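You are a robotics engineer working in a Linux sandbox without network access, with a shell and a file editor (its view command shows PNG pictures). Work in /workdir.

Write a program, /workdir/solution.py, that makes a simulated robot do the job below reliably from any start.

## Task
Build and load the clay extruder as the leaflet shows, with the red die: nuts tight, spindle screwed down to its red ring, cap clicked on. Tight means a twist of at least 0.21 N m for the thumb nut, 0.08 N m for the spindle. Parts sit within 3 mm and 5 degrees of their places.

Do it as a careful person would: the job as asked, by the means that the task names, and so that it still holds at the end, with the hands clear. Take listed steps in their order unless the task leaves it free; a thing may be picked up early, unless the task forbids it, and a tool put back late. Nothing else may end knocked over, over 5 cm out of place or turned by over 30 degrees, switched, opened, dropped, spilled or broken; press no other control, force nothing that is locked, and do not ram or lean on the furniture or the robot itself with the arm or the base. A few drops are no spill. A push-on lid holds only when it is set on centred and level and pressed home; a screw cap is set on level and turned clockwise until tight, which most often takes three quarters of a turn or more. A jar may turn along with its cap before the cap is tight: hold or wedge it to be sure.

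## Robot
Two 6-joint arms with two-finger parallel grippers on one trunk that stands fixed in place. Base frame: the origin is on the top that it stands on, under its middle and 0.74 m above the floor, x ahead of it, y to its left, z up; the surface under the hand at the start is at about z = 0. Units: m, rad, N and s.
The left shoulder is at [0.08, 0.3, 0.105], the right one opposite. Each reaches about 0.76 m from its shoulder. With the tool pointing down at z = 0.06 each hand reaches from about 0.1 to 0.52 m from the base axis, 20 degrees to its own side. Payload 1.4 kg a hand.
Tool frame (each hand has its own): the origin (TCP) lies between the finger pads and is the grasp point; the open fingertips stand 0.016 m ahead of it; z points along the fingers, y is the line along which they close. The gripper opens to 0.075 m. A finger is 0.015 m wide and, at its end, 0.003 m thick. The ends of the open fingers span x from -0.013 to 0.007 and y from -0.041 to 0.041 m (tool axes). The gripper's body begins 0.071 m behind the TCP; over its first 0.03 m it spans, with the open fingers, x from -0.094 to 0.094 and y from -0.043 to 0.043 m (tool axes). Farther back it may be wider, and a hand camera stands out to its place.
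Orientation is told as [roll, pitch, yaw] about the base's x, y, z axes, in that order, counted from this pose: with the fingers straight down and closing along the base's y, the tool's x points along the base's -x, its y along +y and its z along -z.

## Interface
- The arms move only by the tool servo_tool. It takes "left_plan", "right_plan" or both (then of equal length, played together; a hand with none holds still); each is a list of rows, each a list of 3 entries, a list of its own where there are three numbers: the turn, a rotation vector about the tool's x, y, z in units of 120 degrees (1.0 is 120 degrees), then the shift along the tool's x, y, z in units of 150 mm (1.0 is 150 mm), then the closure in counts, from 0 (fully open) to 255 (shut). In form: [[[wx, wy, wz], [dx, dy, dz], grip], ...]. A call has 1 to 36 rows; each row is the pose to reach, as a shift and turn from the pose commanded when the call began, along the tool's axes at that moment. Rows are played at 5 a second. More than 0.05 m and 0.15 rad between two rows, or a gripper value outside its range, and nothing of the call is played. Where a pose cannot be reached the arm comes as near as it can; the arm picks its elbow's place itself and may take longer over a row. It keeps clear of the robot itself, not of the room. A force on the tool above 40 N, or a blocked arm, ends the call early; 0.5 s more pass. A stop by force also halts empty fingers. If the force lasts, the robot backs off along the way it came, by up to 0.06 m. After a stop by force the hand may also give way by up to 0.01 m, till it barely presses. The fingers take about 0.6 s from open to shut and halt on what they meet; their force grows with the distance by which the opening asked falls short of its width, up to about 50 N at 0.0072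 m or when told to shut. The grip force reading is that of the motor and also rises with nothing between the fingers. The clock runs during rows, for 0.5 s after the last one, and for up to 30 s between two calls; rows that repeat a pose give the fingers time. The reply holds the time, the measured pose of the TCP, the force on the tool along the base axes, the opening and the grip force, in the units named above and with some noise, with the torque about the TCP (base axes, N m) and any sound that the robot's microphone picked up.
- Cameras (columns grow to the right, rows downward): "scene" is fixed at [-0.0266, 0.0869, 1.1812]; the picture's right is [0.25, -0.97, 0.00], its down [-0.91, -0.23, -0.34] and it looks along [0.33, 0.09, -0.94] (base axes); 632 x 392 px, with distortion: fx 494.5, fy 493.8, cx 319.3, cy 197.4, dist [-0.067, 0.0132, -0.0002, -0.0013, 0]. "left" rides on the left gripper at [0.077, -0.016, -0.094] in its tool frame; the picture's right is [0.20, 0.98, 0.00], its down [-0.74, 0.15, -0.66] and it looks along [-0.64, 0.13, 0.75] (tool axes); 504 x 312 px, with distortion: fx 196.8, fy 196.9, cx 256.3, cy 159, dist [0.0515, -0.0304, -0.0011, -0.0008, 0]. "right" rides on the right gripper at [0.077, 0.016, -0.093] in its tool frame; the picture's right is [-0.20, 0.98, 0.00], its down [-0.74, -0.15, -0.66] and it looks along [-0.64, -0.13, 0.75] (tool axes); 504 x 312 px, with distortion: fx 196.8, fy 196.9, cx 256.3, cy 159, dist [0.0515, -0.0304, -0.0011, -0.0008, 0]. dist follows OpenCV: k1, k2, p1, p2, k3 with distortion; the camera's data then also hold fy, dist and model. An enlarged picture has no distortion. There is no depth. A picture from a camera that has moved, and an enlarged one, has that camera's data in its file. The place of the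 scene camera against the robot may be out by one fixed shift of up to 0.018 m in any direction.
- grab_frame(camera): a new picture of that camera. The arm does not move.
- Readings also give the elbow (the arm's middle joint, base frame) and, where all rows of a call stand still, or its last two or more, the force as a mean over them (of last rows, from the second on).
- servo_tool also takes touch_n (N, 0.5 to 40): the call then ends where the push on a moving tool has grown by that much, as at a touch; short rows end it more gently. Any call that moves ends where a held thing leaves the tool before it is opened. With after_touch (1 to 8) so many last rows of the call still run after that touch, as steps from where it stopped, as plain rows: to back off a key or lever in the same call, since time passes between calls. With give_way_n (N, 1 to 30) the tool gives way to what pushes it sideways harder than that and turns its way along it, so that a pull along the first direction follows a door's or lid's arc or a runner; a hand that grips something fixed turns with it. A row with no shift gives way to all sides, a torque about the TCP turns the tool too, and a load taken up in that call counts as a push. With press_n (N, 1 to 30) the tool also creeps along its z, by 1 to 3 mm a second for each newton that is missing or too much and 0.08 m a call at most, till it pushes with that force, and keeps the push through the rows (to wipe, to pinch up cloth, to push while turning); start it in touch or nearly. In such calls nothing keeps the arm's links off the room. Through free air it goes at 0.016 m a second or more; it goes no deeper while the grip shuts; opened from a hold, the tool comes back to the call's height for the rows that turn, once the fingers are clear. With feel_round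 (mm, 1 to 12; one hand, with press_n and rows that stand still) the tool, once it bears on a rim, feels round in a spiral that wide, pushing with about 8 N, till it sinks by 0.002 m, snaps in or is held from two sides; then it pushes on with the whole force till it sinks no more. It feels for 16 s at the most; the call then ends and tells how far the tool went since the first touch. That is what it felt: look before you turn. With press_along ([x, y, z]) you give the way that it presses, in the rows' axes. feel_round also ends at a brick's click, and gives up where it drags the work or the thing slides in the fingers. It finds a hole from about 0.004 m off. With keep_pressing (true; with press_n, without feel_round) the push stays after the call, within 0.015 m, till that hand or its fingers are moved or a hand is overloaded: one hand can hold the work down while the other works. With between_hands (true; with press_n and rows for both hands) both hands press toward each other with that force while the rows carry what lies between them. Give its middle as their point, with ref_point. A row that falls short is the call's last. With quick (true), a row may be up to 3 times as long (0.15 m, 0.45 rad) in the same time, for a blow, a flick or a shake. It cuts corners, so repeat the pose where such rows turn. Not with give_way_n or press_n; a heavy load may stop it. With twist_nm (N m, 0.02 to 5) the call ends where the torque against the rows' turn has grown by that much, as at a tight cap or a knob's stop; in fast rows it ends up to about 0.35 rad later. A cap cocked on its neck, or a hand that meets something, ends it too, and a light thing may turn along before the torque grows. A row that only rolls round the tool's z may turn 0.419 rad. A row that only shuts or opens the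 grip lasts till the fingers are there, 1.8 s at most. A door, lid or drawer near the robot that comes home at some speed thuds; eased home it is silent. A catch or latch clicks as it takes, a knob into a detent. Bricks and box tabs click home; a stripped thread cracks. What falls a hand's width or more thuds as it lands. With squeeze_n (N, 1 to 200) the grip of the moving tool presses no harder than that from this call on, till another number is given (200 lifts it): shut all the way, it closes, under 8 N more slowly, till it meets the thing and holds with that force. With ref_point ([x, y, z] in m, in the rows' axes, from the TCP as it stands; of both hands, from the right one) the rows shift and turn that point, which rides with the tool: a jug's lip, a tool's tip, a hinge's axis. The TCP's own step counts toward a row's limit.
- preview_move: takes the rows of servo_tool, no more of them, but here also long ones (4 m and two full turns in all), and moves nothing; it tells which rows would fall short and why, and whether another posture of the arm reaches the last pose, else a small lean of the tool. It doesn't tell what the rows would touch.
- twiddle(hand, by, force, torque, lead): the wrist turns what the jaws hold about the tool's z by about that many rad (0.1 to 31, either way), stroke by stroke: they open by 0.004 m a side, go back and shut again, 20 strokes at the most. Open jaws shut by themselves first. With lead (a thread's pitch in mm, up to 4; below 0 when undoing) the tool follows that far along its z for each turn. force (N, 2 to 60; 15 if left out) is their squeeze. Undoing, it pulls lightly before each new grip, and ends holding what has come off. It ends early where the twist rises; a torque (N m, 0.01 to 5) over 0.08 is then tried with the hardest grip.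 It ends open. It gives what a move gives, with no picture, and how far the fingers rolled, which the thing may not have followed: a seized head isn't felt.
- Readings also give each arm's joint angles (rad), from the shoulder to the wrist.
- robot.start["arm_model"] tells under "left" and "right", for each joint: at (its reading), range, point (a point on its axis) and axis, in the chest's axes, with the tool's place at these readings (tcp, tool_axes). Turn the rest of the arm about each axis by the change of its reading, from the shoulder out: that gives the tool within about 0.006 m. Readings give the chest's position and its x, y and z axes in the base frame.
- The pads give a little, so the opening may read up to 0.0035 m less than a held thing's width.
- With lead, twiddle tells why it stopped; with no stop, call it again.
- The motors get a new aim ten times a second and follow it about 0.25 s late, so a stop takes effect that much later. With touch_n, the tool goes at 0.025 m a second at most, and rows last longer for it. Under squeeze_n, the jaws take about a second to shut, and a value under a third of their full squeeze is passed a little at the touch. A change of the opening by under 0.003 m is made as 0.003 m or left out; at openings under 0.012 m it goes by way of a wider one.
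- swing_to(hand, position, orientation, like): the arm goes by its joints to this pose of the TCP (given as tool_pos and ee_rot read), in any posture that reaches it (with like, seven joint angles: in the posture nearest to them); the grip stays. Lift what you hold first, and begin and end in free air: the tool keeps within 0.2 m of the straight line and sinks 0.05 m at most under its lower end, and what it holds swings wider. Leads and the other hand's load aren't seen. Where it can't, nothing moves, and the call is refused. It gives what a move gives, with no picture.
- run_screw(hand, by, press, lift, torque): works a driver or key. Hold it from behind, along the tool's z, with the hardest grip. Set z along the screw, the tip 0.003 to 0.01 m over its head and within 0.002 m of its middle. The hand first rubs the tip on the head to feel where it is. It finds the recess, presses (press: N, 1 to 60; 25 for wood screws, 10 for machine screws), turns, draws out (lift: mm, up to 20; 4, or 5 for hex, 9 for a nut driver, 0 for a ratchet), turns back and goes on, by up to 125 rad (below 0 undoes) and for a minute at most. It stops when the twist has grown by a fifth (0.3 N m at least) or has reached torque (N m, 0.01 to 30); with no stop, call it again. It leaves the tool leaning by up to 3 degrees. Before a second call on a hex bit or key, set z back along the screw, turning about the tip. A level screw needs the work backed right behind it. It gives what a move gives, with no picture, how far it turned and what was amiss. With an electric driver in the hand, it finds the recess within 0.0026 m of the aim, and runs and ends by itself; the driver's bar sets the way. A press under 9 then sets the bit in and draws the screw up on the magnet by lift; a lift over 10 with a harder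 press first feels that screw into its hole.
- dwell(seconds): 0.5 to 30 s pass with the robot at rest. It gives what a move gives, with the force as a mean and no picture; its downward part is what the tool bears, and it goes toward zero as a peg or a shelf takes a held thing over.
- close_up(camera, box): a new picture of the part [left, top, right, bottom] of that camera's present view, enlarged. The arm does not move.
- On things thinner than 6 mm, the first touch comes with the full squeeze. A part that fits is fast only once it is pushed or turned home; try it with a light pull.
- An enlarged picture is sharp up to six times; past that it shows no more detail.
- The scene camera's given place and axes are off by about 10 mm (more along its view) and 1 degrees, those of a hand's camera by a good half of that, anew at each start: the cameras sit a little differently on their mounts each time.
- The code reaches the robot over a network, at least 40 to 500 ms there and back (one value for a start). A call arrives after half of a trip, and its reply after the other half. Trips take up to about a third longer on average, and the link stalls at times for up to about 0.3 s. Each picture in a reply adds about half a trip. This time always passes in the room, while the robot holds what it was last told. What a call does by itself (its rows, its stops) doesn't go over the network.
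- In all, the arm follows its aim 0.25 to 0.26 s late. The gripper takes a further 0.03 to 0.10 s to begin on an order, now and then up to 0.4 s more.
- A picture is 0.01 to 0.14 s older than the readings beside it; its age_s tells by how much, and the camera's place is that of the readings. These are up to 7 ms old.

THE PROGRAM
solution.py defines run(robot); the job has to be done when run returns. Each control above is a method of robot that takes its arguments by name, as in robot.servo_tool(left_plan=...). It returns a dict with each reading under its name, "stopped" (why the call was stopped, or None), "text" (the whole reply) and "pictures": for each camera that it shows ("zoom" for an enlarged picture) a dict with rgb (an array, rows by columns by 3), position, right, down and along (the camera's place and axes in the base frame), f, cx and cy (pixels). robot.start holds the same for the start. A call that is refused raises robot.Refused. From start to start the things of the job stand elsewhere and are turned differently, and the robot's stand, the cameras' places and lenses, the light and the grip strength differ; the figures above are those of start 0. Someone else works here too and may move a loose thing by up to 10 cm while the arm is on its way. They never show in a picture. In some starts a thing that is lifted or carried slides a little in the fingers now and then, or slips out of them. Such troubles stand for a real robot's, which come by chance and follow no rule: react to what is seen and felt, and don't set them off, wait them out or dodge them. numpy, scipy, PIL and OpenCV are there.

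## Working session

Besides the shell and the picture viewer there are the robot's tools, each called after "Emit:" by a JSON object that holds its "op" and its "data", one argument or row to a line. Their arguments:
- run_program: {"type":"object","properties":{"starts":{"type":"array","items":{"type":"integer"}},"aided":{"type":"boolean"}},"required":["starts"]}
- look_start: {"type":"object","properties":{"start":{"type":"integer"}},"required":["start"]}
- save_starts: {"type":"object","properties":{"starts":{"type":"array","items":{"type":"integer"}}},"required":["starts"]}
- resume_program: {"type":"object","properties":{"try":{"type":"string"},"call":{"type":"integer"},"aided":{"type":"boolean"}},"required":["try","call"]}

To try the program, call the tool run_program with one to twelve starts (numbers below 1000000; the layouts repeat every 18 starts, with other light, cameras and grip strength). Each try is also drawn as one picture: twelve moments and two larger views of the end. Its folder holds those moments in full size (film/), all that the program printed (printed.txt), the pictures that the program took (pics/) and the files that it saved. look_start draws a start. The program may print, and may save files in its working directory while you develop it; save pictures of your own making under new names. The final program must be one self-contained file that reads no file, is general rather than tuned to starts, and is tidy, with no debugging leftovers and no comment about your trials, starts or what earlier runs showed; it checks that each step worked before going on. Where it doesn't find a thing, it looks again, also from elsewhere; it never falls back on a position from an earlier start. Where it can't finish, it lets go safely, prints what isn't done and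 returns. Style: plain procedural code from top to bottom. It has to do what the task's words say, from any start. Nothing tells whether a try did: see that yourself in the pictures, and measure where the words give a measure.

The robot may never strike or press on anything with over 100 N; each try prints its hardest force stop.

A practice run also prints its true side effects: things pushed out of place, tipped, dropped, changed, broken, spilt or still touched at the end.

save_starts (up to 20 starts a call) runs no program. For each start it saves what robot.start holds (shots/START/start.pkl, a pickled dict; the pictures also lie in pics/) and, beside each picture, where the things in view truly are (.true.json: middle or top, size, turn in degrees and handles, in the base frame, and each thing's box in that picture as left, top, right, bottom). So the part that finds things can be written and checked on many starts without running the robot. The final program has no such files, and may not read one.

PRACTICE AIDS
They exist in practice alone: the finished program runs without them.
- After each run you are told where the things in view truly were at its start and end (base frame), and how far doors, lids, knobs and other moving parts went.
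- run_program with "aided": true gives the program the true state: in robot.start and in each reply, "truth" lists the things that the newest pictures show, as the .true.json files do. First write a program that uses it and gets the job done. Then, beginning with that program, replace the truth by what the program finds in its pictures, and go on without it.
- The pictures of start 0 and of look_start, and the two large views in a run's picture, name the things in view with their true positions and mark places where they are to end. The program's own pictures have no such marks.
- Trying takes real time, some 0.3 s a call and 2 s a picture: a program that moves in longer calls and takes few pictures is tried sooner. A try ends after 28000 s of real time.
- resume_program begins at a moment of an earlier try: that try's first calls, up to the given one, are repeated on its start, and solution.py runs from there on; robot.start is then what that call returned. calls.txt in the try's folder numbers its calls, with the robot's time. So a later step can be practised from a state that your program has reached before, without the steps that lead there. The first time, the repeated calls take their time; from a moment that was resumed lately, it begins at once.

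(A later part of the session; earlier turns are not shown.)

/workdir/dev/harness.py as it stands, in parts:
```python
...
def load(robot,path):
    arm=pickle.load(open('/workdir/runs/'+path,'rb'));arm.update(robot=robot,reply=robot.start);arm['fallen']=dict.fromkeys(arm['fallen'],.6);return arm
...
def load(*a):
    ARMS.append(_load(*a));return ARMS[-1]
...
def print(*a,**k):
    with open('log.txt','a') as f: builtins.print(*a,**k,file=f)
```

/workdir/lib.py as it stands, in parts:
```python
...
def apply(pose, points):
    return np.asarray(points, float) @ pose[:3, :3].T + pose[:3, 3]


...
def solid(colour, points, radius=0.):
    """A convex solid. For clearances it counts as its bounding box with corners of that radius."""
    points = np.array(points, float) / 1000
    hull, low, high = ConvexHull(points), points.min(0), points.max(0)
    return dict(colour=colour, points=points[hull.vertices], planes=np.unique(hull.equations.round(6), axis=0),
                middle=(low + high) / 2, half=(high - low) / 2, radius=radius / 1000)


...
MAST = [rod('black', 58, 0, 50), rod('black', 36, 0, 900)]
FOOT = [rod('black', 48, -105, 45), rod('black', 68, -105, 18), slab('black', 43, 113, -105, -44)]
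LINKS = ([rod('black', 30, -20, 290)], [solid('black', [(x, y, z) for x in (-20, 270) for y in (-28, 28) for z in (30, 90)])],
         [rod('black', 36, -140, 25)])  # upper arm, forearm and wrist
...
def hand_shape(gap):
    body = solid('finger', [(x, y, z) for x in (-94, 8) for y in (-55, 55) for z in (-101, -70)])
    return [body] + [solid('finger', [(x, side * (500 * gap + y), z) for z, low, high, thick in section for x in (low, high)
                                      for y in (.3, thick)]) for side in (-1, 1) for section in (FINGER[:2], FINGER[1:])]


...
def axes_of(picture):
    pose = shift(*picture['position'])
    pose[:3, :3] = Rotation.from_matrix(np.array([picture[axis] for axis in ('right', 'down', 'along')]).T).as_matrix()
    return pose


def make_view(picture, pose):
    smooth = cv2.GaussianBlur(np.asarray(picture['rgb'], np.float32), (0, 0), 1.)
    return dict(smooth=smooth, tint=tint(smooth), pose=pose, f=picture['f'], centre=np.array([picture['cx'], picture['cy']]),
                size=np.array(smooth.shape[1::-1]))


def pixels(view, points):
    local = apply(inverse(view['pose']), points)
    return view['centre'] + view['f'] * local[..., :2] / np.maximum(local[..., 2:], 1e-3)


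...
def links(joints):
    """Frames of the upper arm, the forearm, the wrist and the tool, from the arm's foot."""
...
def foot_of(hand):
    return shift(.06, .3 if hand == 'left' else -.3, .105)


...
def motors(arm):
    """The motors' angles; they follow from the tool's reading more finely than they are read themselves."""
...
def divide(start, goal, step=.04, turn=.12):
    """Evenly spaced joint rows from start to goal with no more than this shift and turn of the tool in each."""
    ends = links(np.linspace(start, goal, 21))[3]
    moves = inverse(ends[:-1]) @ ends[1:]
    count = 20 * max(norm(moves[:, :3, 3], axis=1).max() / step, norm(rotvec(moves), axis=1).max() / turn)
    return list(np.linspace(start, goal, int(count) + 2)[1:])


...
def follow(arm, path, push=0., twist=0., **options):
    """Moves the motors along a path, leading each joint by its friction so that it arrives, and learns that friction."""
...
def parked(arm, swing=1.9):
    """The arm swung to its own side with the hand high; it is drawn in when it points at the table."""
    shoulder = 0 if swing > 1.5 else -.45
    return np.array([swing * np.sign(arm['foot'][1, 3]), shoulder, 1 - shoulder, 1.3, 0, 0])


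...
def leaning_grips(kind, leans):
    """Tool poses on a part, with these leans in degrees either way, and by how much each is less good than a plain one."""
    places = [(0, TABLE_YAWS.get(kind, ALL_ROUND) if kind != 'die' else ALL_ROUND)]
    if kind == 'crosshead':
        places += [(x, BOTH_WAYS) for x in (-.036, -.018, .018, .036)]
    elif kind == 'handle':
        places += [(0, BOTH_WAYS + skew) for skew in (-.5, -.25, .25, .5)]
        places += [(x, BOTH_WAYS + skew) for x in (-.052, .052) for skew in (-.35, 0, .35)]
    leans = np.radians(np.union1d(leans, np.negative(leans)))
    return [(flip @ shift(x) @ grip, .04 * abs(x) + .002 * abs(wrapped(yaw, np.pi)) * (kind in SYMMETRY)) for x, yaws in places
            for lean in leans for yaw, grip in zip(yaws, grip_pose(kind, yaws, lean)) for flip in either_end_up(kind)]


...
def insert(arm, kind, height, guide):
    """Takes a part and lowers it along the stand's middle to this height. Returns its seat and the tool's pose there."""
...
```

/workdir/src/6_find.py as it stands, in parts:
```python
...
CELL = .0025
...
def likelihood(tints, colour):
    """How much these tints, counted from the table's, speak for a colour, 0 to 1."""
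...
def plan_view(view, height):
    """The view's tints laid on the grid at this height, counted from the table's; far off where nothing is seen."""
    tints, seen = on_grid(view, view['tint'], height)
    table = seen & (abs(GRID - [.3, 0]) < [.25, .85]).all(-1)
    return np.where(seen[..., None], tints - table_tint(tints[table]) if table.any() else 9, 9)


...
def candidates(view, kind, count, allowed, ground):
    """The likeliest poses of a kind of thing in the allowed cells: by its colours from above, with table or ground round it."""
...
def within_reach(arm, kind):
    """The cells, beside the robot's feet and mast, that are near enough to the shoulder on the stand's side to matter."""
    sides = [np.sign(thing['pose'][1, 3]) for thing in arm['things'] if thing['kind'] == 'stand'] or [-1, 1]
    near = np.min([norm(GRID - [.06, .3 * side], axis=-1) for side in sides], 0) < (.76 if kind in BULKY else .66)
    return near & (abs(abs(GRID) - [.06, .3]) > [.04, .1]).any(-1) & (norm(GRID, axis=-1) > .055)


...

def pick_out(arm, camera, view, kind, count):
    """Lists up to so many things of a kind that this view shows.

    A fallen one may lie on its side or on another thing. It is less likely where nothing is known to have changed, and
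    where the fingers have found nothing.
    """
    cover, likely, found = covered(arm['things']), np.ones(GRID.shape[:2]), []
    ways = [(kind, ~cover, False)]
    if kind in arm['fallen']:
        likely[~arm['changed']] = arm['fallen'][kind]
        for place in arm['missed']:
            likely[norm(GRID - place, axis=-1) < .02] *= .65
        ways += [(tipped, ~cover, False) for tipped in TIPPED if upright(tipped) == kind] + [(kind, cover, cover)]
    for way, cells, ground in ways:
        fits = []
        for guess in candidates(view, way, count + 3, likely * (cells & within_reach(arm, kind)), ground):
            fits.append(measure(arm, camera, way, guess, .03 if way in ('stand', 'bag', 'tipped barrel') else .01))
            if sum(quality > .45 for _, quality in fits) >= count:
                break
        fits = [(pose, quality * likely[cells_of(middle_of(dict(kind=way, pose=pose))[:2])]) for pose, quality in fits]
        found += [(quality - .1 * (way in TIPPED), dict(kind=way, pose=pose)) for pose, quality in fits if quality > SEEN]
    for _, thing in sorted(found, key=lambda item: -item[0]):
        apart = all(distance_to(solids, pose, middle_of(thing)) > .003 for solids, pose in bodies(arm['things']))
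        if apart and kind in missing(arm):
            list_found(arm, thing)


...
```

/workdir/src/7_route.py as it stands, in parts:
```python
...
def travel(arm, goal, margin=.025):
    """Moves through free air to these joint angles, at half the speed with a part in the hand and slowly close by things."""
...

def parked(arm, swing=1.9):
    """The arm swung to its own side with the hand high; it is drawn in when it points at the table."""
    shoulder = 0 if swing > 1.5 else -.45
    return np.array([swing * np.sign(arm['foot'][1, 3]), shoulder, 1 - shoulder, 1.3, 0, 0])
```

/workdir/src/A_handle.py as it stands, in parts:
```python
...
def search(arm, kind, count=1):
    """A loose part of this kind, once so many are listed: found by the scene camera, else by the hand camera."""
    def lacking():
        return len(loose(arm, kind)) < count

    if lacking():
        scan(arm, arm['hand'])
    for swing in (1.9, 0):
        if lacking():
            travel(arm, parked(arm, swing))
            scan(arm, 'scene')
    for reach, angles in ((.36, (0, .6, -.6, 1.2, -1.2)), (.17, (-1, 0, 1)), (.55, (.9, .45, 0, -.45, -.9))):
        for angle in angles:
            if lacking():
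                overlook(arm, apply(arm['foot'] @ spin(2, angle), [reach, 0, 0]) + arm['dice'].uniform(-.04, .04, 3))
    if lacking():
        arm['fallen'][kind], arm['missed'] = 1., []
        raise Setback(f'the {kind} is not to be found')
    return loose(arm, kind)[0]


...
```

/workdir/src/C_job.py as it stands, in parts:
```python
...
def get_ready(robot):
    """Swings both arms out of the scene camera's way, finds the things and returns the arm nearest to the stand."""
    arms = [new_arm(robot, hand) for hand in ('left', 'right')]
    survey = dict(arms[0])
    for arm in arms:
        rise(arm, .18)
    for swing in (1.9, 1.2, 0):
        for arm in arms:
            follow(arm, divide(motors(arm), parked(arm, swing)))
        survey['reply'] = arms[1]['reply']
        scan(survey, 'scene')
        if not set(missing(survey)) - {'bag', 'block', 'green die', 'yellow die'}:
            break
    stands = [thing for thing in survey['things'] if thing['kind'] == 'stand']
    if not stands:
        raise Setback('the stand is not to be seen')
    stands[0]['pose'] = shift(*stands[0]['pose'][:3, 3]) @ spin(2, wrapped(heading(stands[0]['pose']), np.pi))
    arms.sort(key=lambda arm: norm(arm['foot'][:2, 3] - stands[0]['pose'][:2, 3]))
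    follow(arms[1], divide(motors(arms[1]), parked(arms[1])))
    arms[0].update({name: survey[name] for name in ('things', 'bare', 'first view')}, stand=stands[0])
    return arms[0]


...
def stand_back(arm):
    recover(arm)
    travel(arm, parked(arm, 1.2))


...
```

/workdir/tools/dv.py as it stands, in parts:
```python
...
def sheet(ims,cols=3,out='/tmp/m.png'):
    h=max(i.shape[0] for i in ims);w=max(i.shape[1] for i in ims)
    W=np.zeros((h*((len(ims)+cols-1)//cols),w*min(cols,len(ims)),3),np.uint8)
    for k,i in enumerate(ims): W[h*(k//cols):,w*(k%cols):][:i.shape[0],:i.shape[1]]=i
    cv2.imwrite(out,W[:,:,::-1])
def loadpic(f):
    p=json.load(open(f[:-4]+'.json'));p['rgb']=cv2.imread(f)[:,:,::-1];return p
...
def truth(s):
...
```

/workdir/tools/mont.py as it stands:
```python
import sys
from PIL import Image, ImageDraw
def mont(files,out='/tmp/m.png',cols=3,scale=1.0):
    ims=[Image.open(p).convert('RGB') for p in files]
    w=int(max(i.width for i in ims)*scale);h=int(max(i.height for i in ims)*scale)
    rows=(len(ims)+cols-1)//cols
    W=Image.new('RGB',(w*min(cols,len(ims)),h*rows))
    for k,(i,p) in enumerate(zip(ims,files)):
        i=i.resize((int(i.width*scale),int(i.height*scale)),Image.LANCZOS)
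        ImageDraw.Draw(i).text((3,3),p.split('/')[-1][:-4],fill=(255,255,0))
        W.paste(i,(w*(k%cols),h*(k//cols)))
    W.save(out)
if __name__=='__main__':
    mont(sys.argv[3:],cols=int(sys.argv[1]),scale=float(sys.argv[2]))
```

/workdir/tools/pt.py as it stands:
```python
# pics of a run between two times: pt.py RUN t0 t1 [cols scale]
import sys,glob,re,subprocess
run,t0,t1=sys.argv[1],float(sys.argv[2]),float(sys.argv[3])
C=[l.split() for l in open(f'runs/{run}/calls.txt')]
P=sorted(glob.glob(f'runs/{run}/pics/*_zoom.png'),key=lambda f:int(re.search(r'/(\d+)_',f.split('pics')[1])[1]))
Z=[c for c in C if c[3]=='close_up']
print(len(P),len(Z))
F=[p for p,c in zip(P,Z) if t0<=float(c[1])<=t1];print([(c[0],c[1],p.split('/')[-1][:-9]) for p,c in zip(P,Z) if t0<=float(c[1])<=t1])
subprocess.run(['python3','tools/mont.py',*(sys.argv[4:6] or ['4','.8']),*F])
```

View /tmp/m.png

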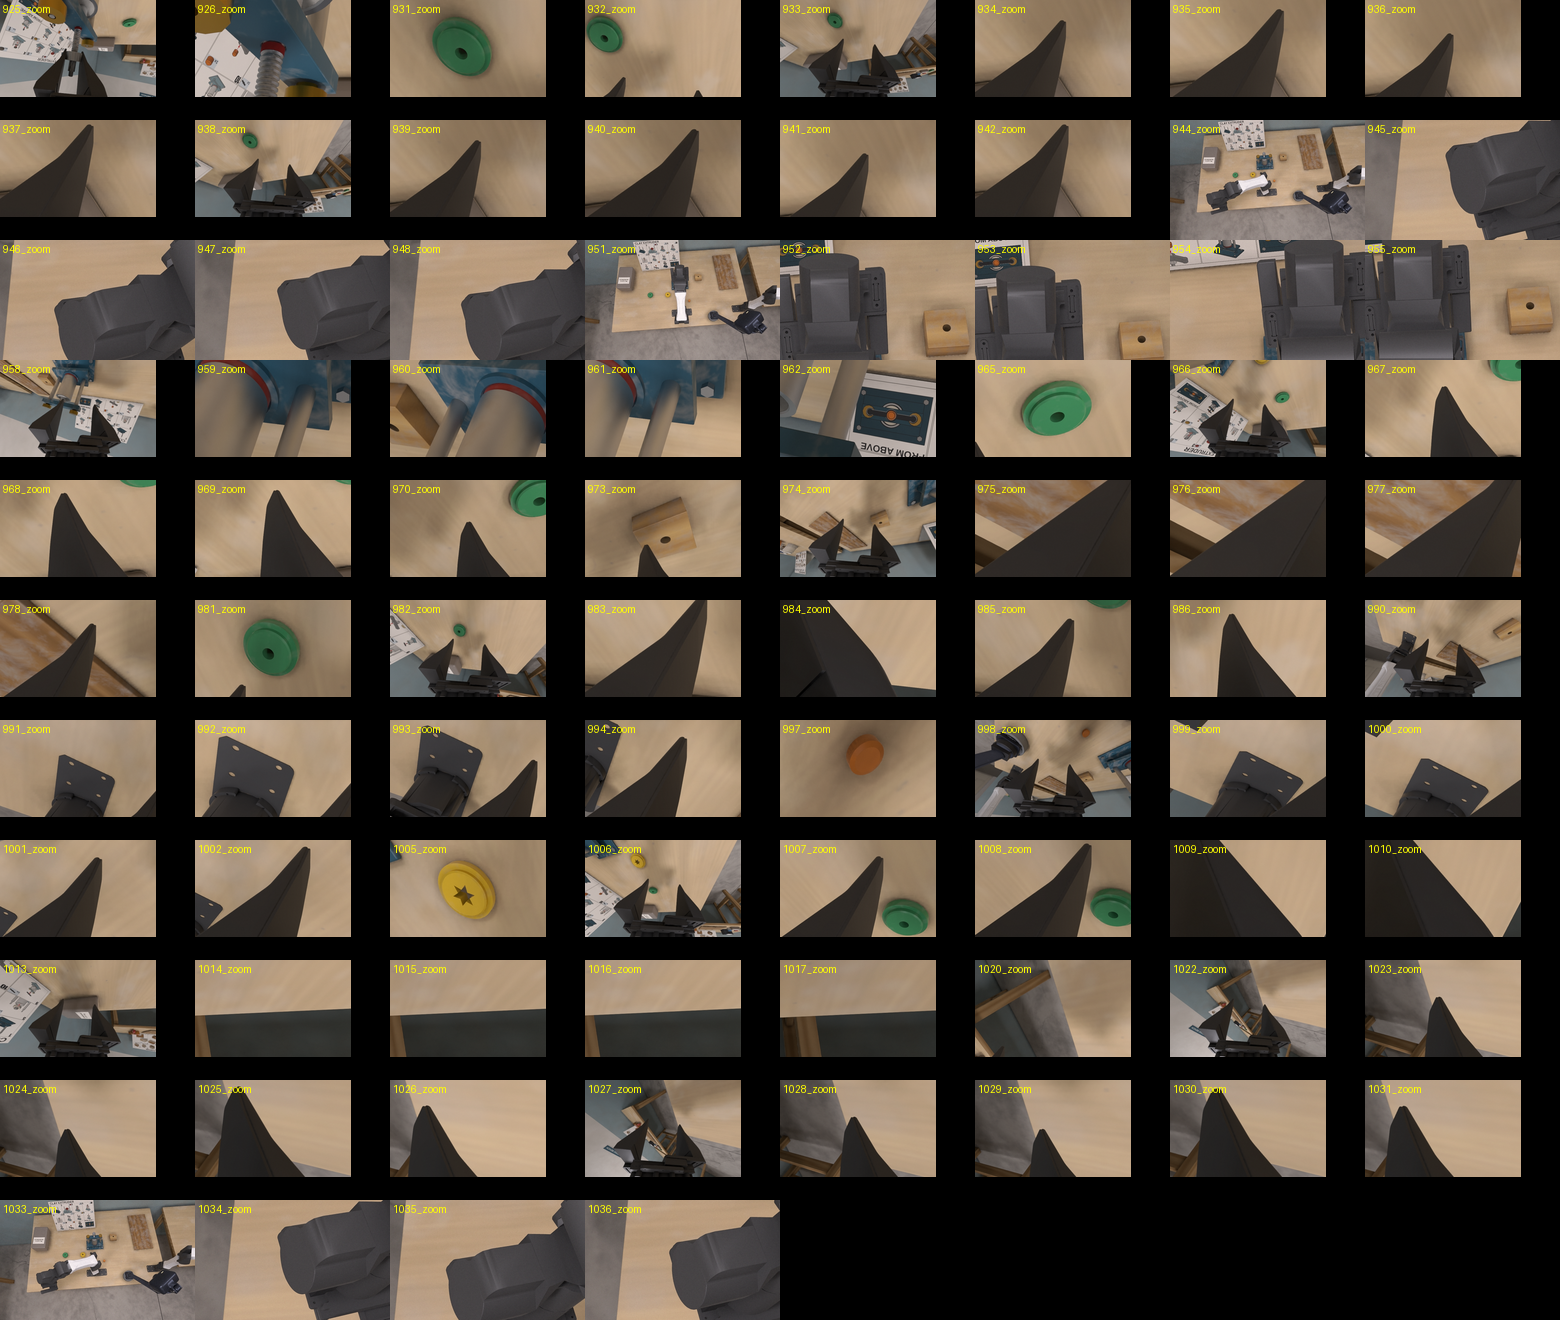

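```bash
cd /workdir && cat dev/harness.py dev/log.py dev/t1.py | head -230; cat tools/dv.py | head -60; ls tools
```

```text
import pickle,time,os,traceback
np.set_printoptions(precision=1,suppress=True,linewidth=200)
def save(arm,name):
    call(arm,'dwell',seconds=.5)
    pickle.dump({k:v for k,v in arm.items() if k!='robot'},open(f'state_{name}.pkl','wb'));print('== saved',name,'t',arm['reply']['time'])
def load(robot,path):
    arm=pickle.load(open('/workdir/runs/'+path,'rb'));arm.update(robot=robot,reply=robot.start);arm['fallen']=dict.fromkeys(arm['fallen'],.6);return arm
def mm(T): return (T[:3,3]*1e3).round(1)
def off(T,G): return np.r_[(T-G)[:3,3]*1e3,np.degrees(rotvec(T@inverse(G)))].round(1)
ARMS=[]
_new_arm=new_arm
def new_arm(*a):
    ARMS.append(_new_arm(*a));return ARMS[-1]
_load=load
def load(*a):
    ARMS.append(_load(*a));return ARMS[-1]
def guarded(f):
    def run(robot):
        try: f(robot)
        except Exception:
            print(''.join(traceback.format_exc().splitlines(True)[-9:]))
            for arm in ARMS:
                if 'stand' in arm: pickle.dump({k:v for k,v in arm.items() if k!='robot'},open('state_crash.pkl','wb'))
    return run
import builtins
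def print(*a,**k):
    with open('log.txt','a') as f: builtins.print(*a,**k,file=f)
def _wrap(name,after):
    old=globals()[name]
    def new(*a,**k):
        t=a[0]['reply']['time'];r=old(*a,**k);after(r,t,*a,**k);return r
    globals()[name]=new
def _truth(arm,kind,cam=None):
    names=dict(die='strap die',barrel='extruder barrel',slug='clay slug',handle='wing handle',nut='thumb nut',cap='lock cap')
    return [(t['centre'],t['yaw'],t['tilt']) for t in LAST.get('truth',[]) if t['name']==names.get(kind,kind)]
LAST={};FITS=[]
_look=look
def look(arm,camera,*a,**k):
    r=arm['robot'];old=r.close_up
    class P:
        def close_up(s,**k):
            z=old(**k);LAST.clear();LAST.update(z);return z
    v=_look(dict(arm,robot=P()),camera,*a,**k);LAST['view']=v;return v
def _pic(f,tag):
    v=LAST['view'];im=np.ascontiguousarray(v['smooth'].astype(np.uint8))
    if 'points' in f:
        for p,g in zip(pixels(v,apply(f['pose'],f['points'])),f['good']): cv2.circle(im,tuple(int(round(x)) for x in p),1,(0,255,0) if g else (255,0,255),-1)
    cv2.imwrite('fit_%03d_%s.png'%(len(FITS),tag),im[:,:,::-1]);FITS.append(1)
_fit=fit;RECENT=[]
def fit(view,*a,**k):
    r=_fit(view,*a,**k);RECENT.append((view,r));del RECENT[:-60];return r
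def _mh(f,t,arm):
    fs=[r for v,r in RECENT if v.get('lenient') and v['smooth'] is LAST['view']['smooth']];f=max(fs,key=lambda r:r['score']+.08*(r is fs[0]))
    h=arm['held'];P=h['pose'];c=apply(P,[0,0,GRIPS[h['kind']][1]/1000])*1e3
    print('  held %.0f'%t,h['kind'],'gap %.1f'%(reading(arm,'finger_gap')*1e3),'fit %.2f/%d'%(f['score'],f['count']),c,'lean %.1f side %.1f yaw %.0f'%(np.degrees(np.arctan2(-P[0,2],-P[2,2])),np.degrees(P[1,2]),np.degrees(np.arctan2(P[1,0],P[1,1]))),_truth(arm,h['kind'])[:1] or '');_pic(f,h['kind'])
_wrap('measure_held',_mh)
def _ss(r,t,arm,guide,point): f=RECENT[-1][1];print('  guide',guide['kind'],r*1e3,'%.2f/%d'%(f['score'],f['count']));_pic(f,'guide')
_wrap('seen_shift',_ss)
_wrap('grasp',lambda r,t,arm,th,g:print('  grasp %.0f'%t,th['kind'],r,'lean %.0f'%np.degrees(np.arccos(-g[2,2])),mm(th['pose']),'at %.0f yaw %.0f'%(1e3*apply(g,[0,0,.011])[0],np.degrees(np.arctan2(-g[0,1],g[1,1]))),'FAINT'*bool(th.get('faint')),'gap %.1f'%(reading(arm,'finger_gap')*1e3)))
_wrap('choose_detour',lambda r,t,arm,th,*a:print('  detour',th['kind'],'room %.1f'%(r[0]*1e3),'lean %.0f'%np.degrees(np.arccos(-r[1][2,2])),mm(r[2])))
_ih=is_holding
def is_holding(arm):
    r=_ih(arm)
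    if not r: print('  NOT HOLDING',arm['held']['kind'],reading(arm,'finger_gap'))
    return r
_wrap('lay_down',lambda r,t,arm,g:print('  laid',mm(g)))
_wrap('check',lambda r,t,arm,th,*d:r or print('  not seen',th['kind'],'kept' if any(x is th for x in arm['things']) else 'FORGOTTEN'))
_lower=lower
def lower(arm,goal):
    global glide
    old=glide;out=[]
    def glide(a,g,*p,**k):
        out.append('%s'%off(tool_now(a),goal)[:3]);r=old(a,g,*p,**k);out.append('>%.0f'%((g-goal)[2,3]*1e3)+(' '+r if r else ''));return r
    try: return _lower(arm,goal)
    finally:
        glide=old;sg=(goal@arm['held']['pose']-goal@mount_of(arm))[:3,3] if arm['held'] else [1,0]
        print('  lower',arm['held'] and arm['held']['kind'],'n=%d'%sum(o.startswith('>%.0f'%(FREE[arm['held']['kind']][0]*1e3)) for o in out),'sight',apply(spin(2,-np.arctan2(sg[1],sg[0])),off(tool_now(arm),goal)[:3]),' '.join(out[2:40]),off(tool_now(arm),goal),reading(arm,'wrist_force'))
def _in(f,t,arm,thing,seat): kind=thing['kind'];print('  inspect',kind,off(f['pose'],seat),'%.2f/%d'%(f['score'],f['count']),_truth(arm,kind));_pic(f,'in_'+kind)
_wrap('inspect',_in)
_wrap('bore_lightness',lambda r,t,arm:print('  bore %.2f'%r))
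def _st(r,t,arm,thread):
    print('%.0f%s'%(np.degrees(r[0]),'' if not r[1] else '!' if 'torque' in r[1] else '~' if 'left the' in r[1] else r[1]),end=' ')
    if 'truth' in arm['robot'].start:
        tq=reading(arm,'torque');look(arm,arm['hand'])
        T=sorted(_truth(arm,thread['kind']),key=lambda x:norm(np.array(x[0])-thread['pose'][:3,3]))[:1]
        with open('strokes.txt','a') as f: builtins.print(thread['kind'],'%.0f'%np.degrees(r[0]),(r[1] or '')[-90:].replace(' ','_') or '-',tq[2],*(T[0] if T else ['none']),file=f)
_wrap('stroke',_st)
_wrap('is_tight',lambda r,t,arm,th:print('[%s %.2f %.0f]'%(r,reading(arm,'torque')[2],np.degrees(th['yaws'][0]-heading(tool_now(arm)@inverse(th['grip'])))),end=' '))
_measure=measure
def measure(arm,camera,kind,guess,doubt,listed=None,give=0.):
    r=_measure(arm,camera,kind,guess,doubt,listed,give)
    if upright(kind) in arm['fallen'] and r[1]>.1: print('  fallen %.0f'%arm['reply']['time'],camera,kind,'listed'*bool(listed)+'CH'*bool(arm['changed'][cells_of(middle_of(dict(kind=kind,pose=r[0]))[:2])]),'%.2f'%r[1],(middle_of(dict(kind=kind,pose=r[0]))*1e3).round(),'tilt %.0f'%np.degrees(np.arccos(np.clip(r[0][2,2],-1,1))),_truth(arm,upright(kind)) or '')
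    if listed:
        with open('checks.txt','a') as f: builtins.print('%.0f'%arm['reply']['time'],kind.replace(' ','_'),doubt,'%.2f'%r[1],*off(r[0],guess)[:3],file=f)
        if r[1]<.3 and LAST.get('view'):
            p,n,_=outline(LAST['view'],SHAPES[kind],r[0],[]);_pic(dict(pose=r[0],points=p,good=np.ones(len(p))),'check_%s_%02d'%(kind[:5],100*r[1]))
    return r
_wrap('ring_height',lambda r,t,arm:print('  ring %.1f'%(r*1e3),_truth(arm,'spindle')))
_call=call
def call(arm,control,**k):
    r=_call(arm,control,**k)
    if r.get('heard'): print('  HEARD',r['heard'],r['time'])
    if r.get('stopped') and 'twist_nm' not in k: print('  STOP',r['stopped'][:70],r['time'])
    return r
_follow=follow
def follow(arm,path,*a,**k):
    q0=motors(arm);t=arm['reply']['time'];r=_follow(arm,path,*a,**k)
    with open('moves.pkl','ab') as f: pickle.dump(dict(q0=q0,path=np.array(path),q1=motors(arm),aim=arm['aim'],held=arm['held'] and arm['held']['kind'],hand=arm['hand'],t=t,t1=arm['reply']['time'],k=k,r=r),f)
    return r

_attempt=attempt
def attempt(arm,step,*a):
    def logged(arm):
        try: return step(arm)
        except Setback:
            print('  at',' < '.join(f.name for f in traceback.extract_tb(sys.exc_info()[2])[:0:-1] if f.name!='new'),'t',arm['reply']['time']);raise
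    print('#',step.__name__,arm['reply']['time']);r=_attempt(arm,logged,*a)
    N.append(1);pickle.dump({k:v for k,v in arm.items() if k!='robot'},open('state_%02d.pkl'%len(N),'wb'));return r
N=[]
import sys
run=guarded(run)
import sys,json,glob,pickle,time;sys.path.insert(0,'/workdir')
from lib import *
np.set_printoptions(precision=2,suppress=True,linewidth=190)
def draw(view,fits,scale=2,text=''):
    im=cv2.resize(view['smooth'].astype(np.uint8),None,fx=scale,fy=scale,interpolation=cv2.INTER_CUBIC)
    for f in fits:
        if 'points' not in f: continue
        for p,g in zip(pixels(view,apply(f['pose'],f['points'])),f['good']):
            cv2.circle(im,tuple(int(round((x+.5)*scale-.5)) for x in p),1,(0,255,0) if g else (255,0,255),-1)
    cv2.putText(im,text+' '+' '.join('%.2f/%d'%(f['score'],f['count']) for f in fits),(4,16),cv2.FONT_HERSHEY_SIMPLEX,.5,(255,255,0),1)
    return im
def sheet(ims,cols=3,out='/tmp/m.png'):
    h=max(i.shape[0] for i in ims);w=max(i.shape[1] for i in ims)
    W=np.zeros((h*((len(ims)+cols-1)//cols),w*min(cols,len(ims)),3),np.uint8)
    for k,i in enumerate(ims): W[h*(k//cols):,w*(k%cols):][:i.shape[0],:i.shape[1]]=i
    cv2.imwrite(out,W[:,:,::-1])
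def loadpic(f):
    p=json.load(open(f[:-4]+'.json'));p['rgb']=cv2.imread(f)[:,:,::-1];return p
NAME={'strap die':'die','extruder barrel':'barrel','clay slug':'slug','piston':'piston','crosshead':'crosshead','wing handle':'handle','thumb nut':'nut','spindle':'spindle','lock cap':'cap','coil die':'green die','star die':'yellow die','spindle block':'block','bagged clay':'bag'}
def truth(s):
    T={}
    for f in glob.glob(f'/workdir/shots/{s%18}/pics/*.true.json'):
        for t in json.load(open(f))['things']: T[(t['name'],tuple(t['centre']))]=t
    T=list(T.values());y=[t for t in T if t['name']=='spindle block'][0]['centre'][1]+.2
    out=[('stand',shift(.36,y))]
    for t in T:
        k=NAME.get(t['name'],t['name']);a=np.radians(t['yaw'])+(np.pi/2 if k in('spindle','die') else 0)
        out.append((k,shift(*t['centre'][:2])@spin(2,a)@LYING.get(k,np.eye(4))))
    return out
def state(p): return pickle.load(open('/workdir/runs/'+p,'rb'))
def off(T,G): return np.r_[(T-G)[:3,3]*1e3,np.degrees(rotvec(T@inverse(G)))].round(1)
def view_of(arm,f):
    """view of a saved picture with the calibrated camera pose"""
    p=loadpic(f)
    if p['position'][2]>.8: return make_view(p,arm['scene'])
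    plain=dict(arm,errors=dict(arm['errors'],mount=np.zeros(6)))
    q=solve_links(inverse(arm['foot'])@axes_of(p)@inverse(mount_of(plain)))
    return make_view(p,tool_at(arm,true_joints(arm,q,0))@mount_of(arm))
aim.py
brief.sh
build.py
bundle.py
cov.py
dieset.py
drops.sh
dv.py
fake.py
fing.py
fr.py
heldpics.py
lay.py
leaf.py
map.py
mc.py
mont.py
mv.py
near.py
plan.py
pt.py
rb.py
samp.py
show.sh
st.py
sub.py
whole.py
```

```bash
cd /workdir && python3 tools/pt.py 082_start114 20 75 8 .31 | cut -c1-300; ls runs/082_start114/pics | head -8; cat runs/082_start114/pics/944_zoom.json | head -c 900
```

```text
305 305
[('7', '22.0', '009'), ('8', '23.6', '011'), ('9', '25.3', '012'), ('10', '26.3', '013'), ('11', '27.2', '014'), ('12', '28.1', '016'), ('13', '29.0', '017'), ('14', '29.7', '018'), ('15', '31.5', '019'), ('16', '33.0', '020'), ('17', '35.2', '022'), ('18', '36.0', '023'), ('19', '37.1', '024'), ('2
000_left.json
000_left.png
000_right.json
000_right.png
000_scene.json
000_scene.png
009_zoom.json
009_zoom.png
{"position": [-0.1649, 0.3005, 1.1682], "right": [-0.0618, -0.9981, 0.0], "down": [-0.9523, 0.059, -0.2993], "along": [0.2987, -0.0185, -0.9542], "f": 386.8, "cx": 318.1, "cy": 196.0, "age_s": 0.037}
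```

View /tmp/m.png

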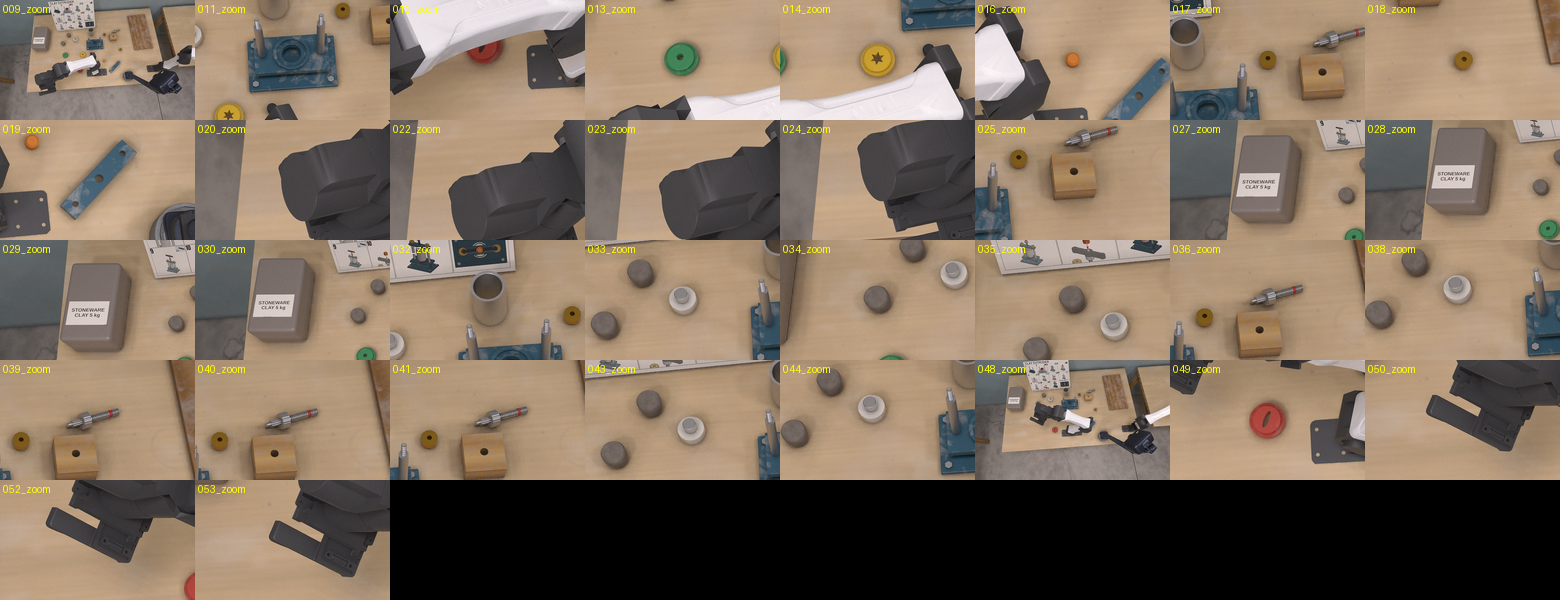

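```bash
cd /workdir && cat tools/fake.py; cat > /tmp/mask.py <<'E'
import sys;sys.path.insert(0,'/workdir/tools')
from dv import *
BRACKET=[solid('black',[(x,y,z) for x in (0,110) for y in (-38,38) for z in (-128,-82)])]
def robot(swing):
    out=[(MAST,np.eye(4))]
    for hand in ('left','right'):
        side=dict(foot=foot_of(hand));q=parked(side,swing);F=side['foot']@np.array(links(q))
        out+=list(zip([*LINKS,hand_shape(.075)+BRACKET],F))+[(FOOT,side['foot'])]
    return out
ims=[]
for f,s in (('009',1.9),('048',1.2)):
    p=loadpic(f'runs/082_start114/pics/{f}_zoom.png');v=make_view(p,axes_of(p))
    im=cv2.resize(np.ascontiguousarray(p['rgb']),None,fx=2,fy=2,interpolation=cv2.INTER_CUBIC)
    for solids,pose in robot(s):
        for part in solids:
            cv2.polylines(im,[cv2.convexHull(np.int32(2*pixels(v,apply(pose,part['points']))))],True,(0,255,0))
    ims.append(im[200:720,150:1250])
sheet(ims,1)
E
python3 /tmp/mask.py
```

```text
from dv import *
class Fake:
    def __init__(s,n):
        s.start=pickle.load(open(f'/workdir/shots/{n}/start.pkl','rb'))
    def swing_to(s,**k): return s.start
def fake(n):
    T=truth(n);arm=new_arm(Fake(n),'left' if T[0][1][1,3]>0 else 'right')
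    arm['things']=[dict(kind=k,pose=p if k!='leaflet' else p@spin(2,np.pi/2)@shift(-.092)@spin(1,np.radians(35))) for k,p in T if k in SHAPES];arm['stand']=arm['things'][0]
    return arm
```

View /tmp/m.png

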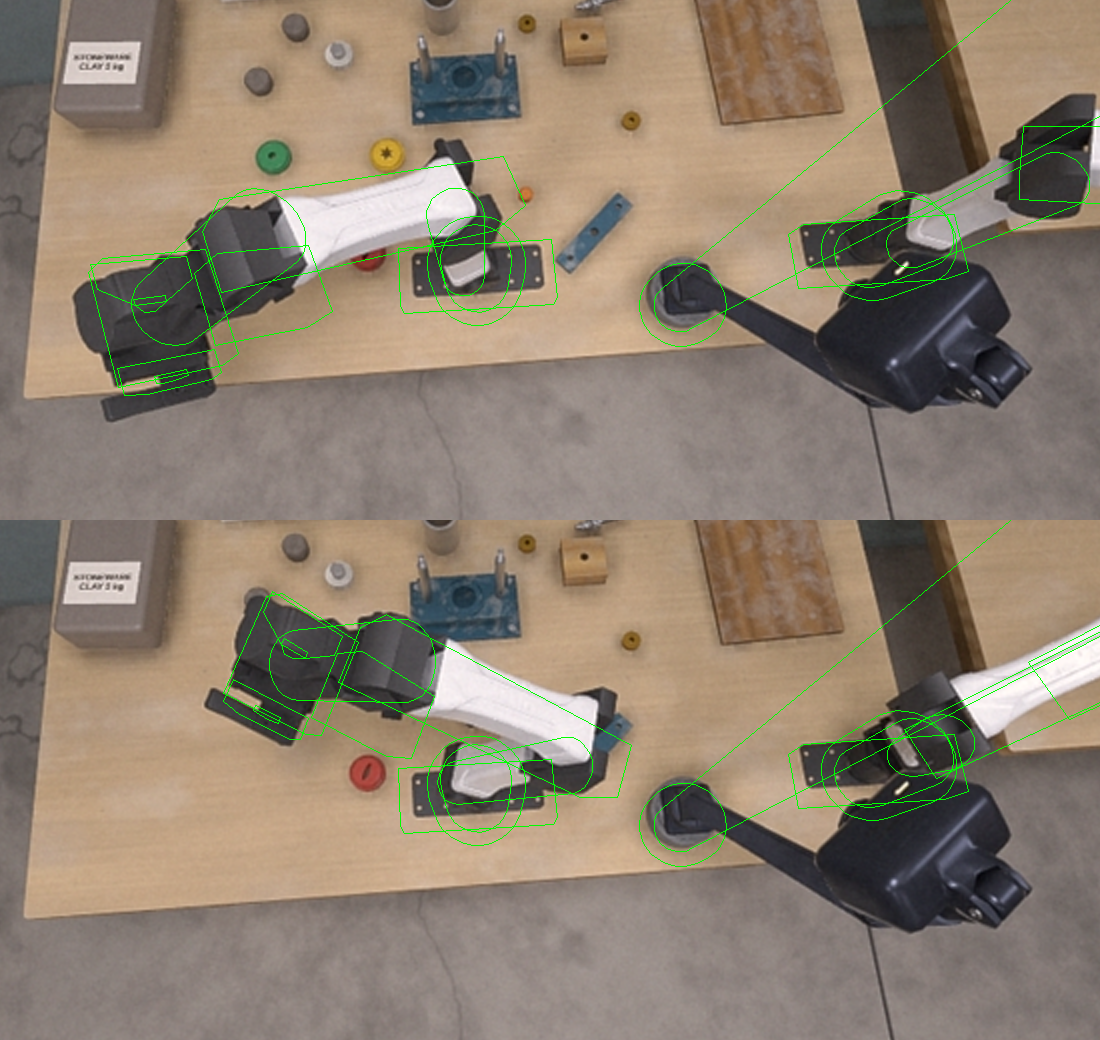

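```bash
cd /workdir && cat tools/whole.py; python3 tools/whole.py 082_start114 2370 2800 5 .45 | cut -c1-900
```

```text
# whole views (not zoomed) between two times
import sys,glob,re,json,subprocess
run,t0,t1=sys.argv[1],float(sys.argv[2]),float(sys.argv[3])
C=[l.split() for l in open(f'runs/{run}/calls.txt')]
P=sorted(glob.glob(f'runs/{run}/pics/*_zoom.png'),key=lambda f:int(re.search(r'/(\d+)_',f.split('pics')[1])[1]))
Z=[c for c in C if c[3]=='close_up']
F=[]
for p,c in zip(P,Z):
    if t0<=float(c[1])<=t1:
        j=json.load(open(p[:-4]+'.json'))
        if j['f']<230 or (j['position'][2]>1 and j['f']<560): F.append(p)
print([f.split('/')[-1][:-9] for f in F])
subprocess.run(['python3','tools/mont.py',*(sys.argv[4:6] or ['4','.8']),*F[:int(sys.argv[6]) if len(sys.argv)>6 else 99]])
['933', '938', '944', '951', '958', '966', '974', '982', '990', '998', '1006', '1013', '1022', '1027', '1033', '1039', '1046', '1054', '1062', '1070', '1077', '1085', '1095', '1101', '1123']
```

View /tmp/m.png

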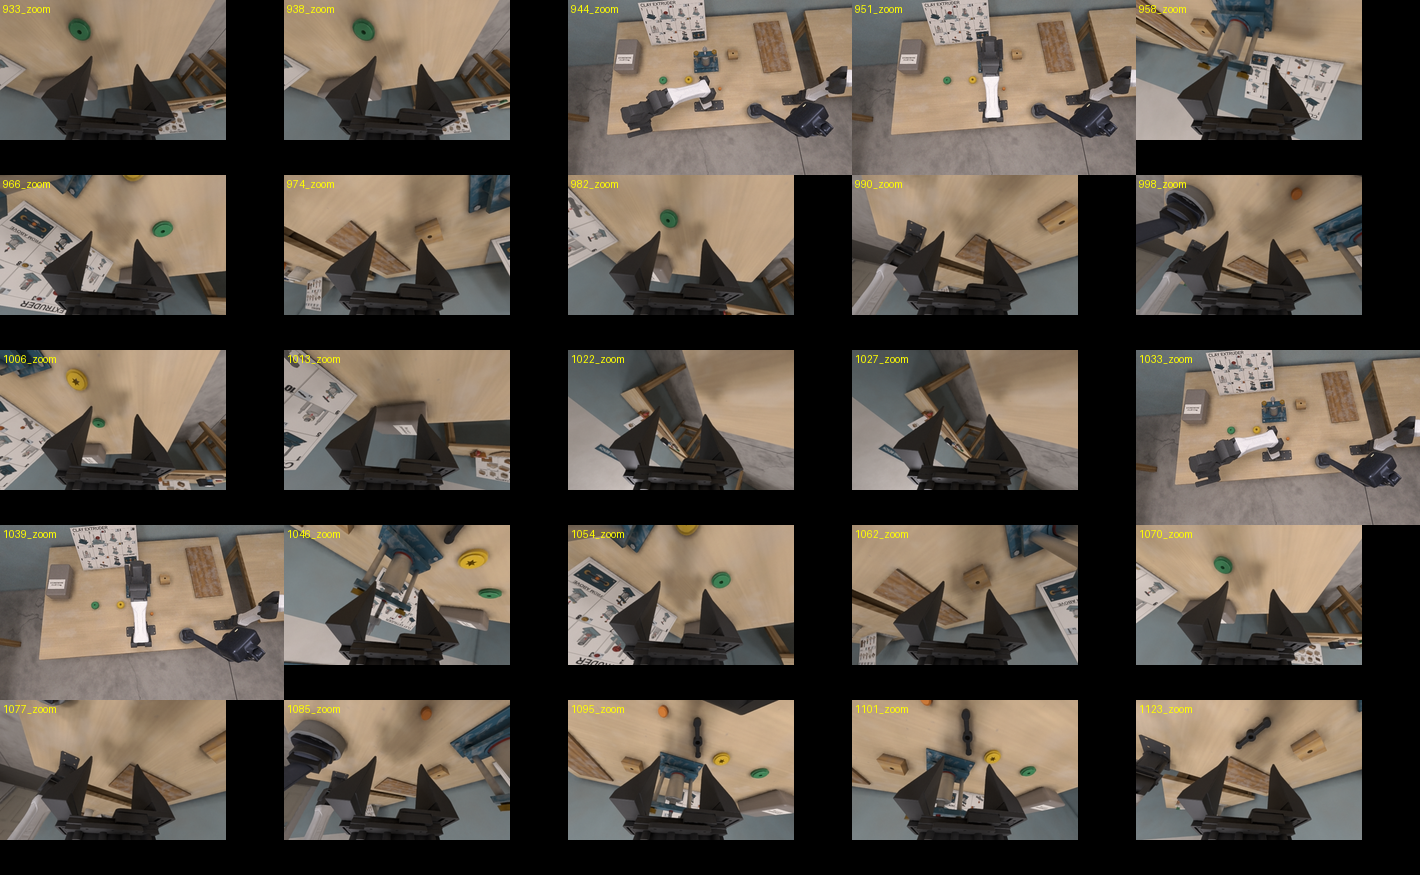

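```bash
cd /workdir && python3 - <<'E'
import sys;sys.path.insert(0,'tools');from sub import sub
sub('src/7_route.py','''def parked(arm, swing=1.9):
    """The arm swung to its own side with the hand high; it is drawn in when it points at the table."""
    shoulder = 0 if swing > 1.5 else -.45
    return np.array([swing * np.sign(arm['foot'][1, 3]), shoulder, 1 - shoulder, 1.3, 0, 0])''',
'''def parked(arm, where):
    """The joint angles that park the arm with the hand high; each place uncovers another part of the table."""
    swing, shoulder, elbow = dict(behind=(1.9, 0, 1), aside=(1.2, -.45, 1.45), ahead=(0, -.45, 1.45), out=(1.6, .7, .7))[where]
    return np.array([swing * np.sign(arm['foot'][1, 3]), shoulder, elbow, 1.3, 0, 0])''')
sub('src/C_job.py','''    for swing in (1.9, 1.2, 0):
        for arm in arms:
            follow(arm, divide(motors(arm), parked(arm, swing)))''','''    for where in ('behind', 'aside', 'ahead'):
        for arm in arms:
            follow(arm, divide(motors(arm), parked(arm, where)))''')
sub('src/C_job.py',"parked(arms[1])))","parked(arms[1], 'behind')))")
sub('src/C_job.py',"parked(arm, 1.2)","parked(arm, 'aside')")
sub('src/A_handle.py','''    for swing in (1.9, 0):
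        if lacking():
            travel(arm, parked(arm, swing))''','''    for where in ('behind', 'out', 'ahead'):
        if lacking():
            travel(arm, parked(arm, where))''')
sub('src/6_find.py','''def pick_out(arm, camera, view, kind, count):''','''def black_patches(view):
    """The cells of black patches that are too large to be the handle: the robot itself and the gaps round the table."""
    _, patches, sizes, _ = cv2.connectedComponentsWithStats(np.uint8(likelihood(plan_view(view, .018), 'black') > .5))
    return (patches > 0) & (sizes[patches, cv2.CC_STAT_AREA] * CELL ** 2 > .008)


def pick_out(arm, camera, view, kind, count):''')
sub('src/6_find.py','''    for way, cells, ground in ways:
        fits = []''','''    if kind == 'handle':
        likely[black_patches(view)] *= .5 * (kind in arm['fallen'])
    for way, cells, ground in ways:
        fits = []''')
E
python3 tools/build.py lib; grep -n "parked" src/*.py dev/*.py | cut -c1-140
cat > /tmp/bp.py <<'E'
import sys,re;sys.path.insert(0,'/workdir/tools')
from dv import *
ims=[];tot=[0,0,0]
for run in sorted(glob.glob('runs/08[012]_start*')):
    n=int(run.split('start')[1]);H=[p for k,p in truth(n) if k=='handle']
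    if not H: print(run,'no truth');continue
    H=H[0]
    P=sorted(glob.glob(f'{run}/pics/*_zoom.png'),key=lambda f:int(re.search(r'/(\d+)_',f.split('pics')[1])[1]))[:70]
    out=[]
    for f in P:
        j=json.load(open(f[:-4]+'.json'))
        if j['position'][2]>.9 and j['f']<560:
            p=loadpic(f);v=make_view(p,axes_of(p));bp=black_patches(v)
            C=candidates(v,'handle',4,within_reach(dict(things=[]),'handle')*1.,False);C2=candidates(v,'handle',4,within_reach(dict(things=[]),'handle')*~bp*1.,False)
            r=lambda C:''.join('H' if norm((c-H)[:2,3])<.05 else 'x' for c in C)
            out.append(r(C)+'>'+r(C2))
    print(run[5:],n%18,out)
E
python3 /tmp/bp.py
```

```text
src/7_route.py:203:def parked(arm, where):
src/A_handle.py:83:            travel(arm, parked(arm, where))
src/C_job.py:11:            follow(arm, divide(motors(arm), parked(arm, where)))
src/C_job.py:21:    follow(arms[1], divide(motors(arms[1]), parked(arms[1], 'behind')))
src/C_job.py:251:    travel(arm, parked(arm, 'aside'))
080_start78 6 ['HHHx>HHHx', 'Hxxx>HxHx']
080_start84 12 []
080_start90 0 ['HxHx>HHHx']
080_start91 1 ['HxHx>HHxH']
080_start92 2 ['HxHx>HxHH']
080_start93 3 ['xHxx>xHxx']
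080_start94 4 ['Hxxx>HxHH']
080_start95 5 ['HHHx>HHHx']
080_start96 6 []
080_start97 7 ['HHHx>HHHx']
080_start98 8 ['HHHx>HHHx']
080_start99 9 ['HHHx>HHHx']
081_start100 10 ['HxxH>HHHx']
081_start101 11 ['HHHx>HHHH', 'Hxxx>HHHx', 'HHxH>HHxH']
081_start102 12 ['HxHx>HxHx']
081_start103 13 ['xxxx>xxxx', 'xxxx>xxxx', 'Hxxx>HxHx']
081_start104 14 ['HHHx>HHHH', 'Hxxx>HHHH']
081_start105 15 ['HHxx>HHxx']
081_start106 16 ['HHHx>HHHx']
081_start107 17 ['Hxxx>Hxxx', 'Hxxx>Hxxx']
081_start108 0 ['xxxx>xxxx', 'Hxxx>HxHx', 'xxxH>Hxxx']
081_start109 1 ['HxHx>HHHH']
081_start94 4 ['Hxxx>HxHH']
081_start96 6 []
082_start110 2 ['HHHx>HHHx', 'xxxx>xxxx']
082_start111 3 ['Hxxx>Hxxx', 'Hxxx>Hxxx', 'xHxx>Hxxx', 'Hxxx>Hxxx', 'xxHx>Hxxx']
082_start112 4 ['HHHx>HHHH']
082_start113 5 ['HHxH>HHHx']
082_start114 6 ['xxxx>xHxx', 'xxxx>xxxx']
082_start115 7 []
082_start116 8 ['HHHx>HHHx', 'HHxH>HHHx', 'Hxxx>HHHx']
082_start117 9 ['HHHx>HHHH']
082_start118 10 ['HxHH>HxHH', 'xHxx>Hxxx', 'Hxxx>HHHx']
082_start119 11 []
082_start120 12 ['HHHx>HHHx', 'HxHH>HxHH', 'HHHH>HHHH']
082_start121 13 ['xxxx>xxxx', 'xxHx>xxHx']
```

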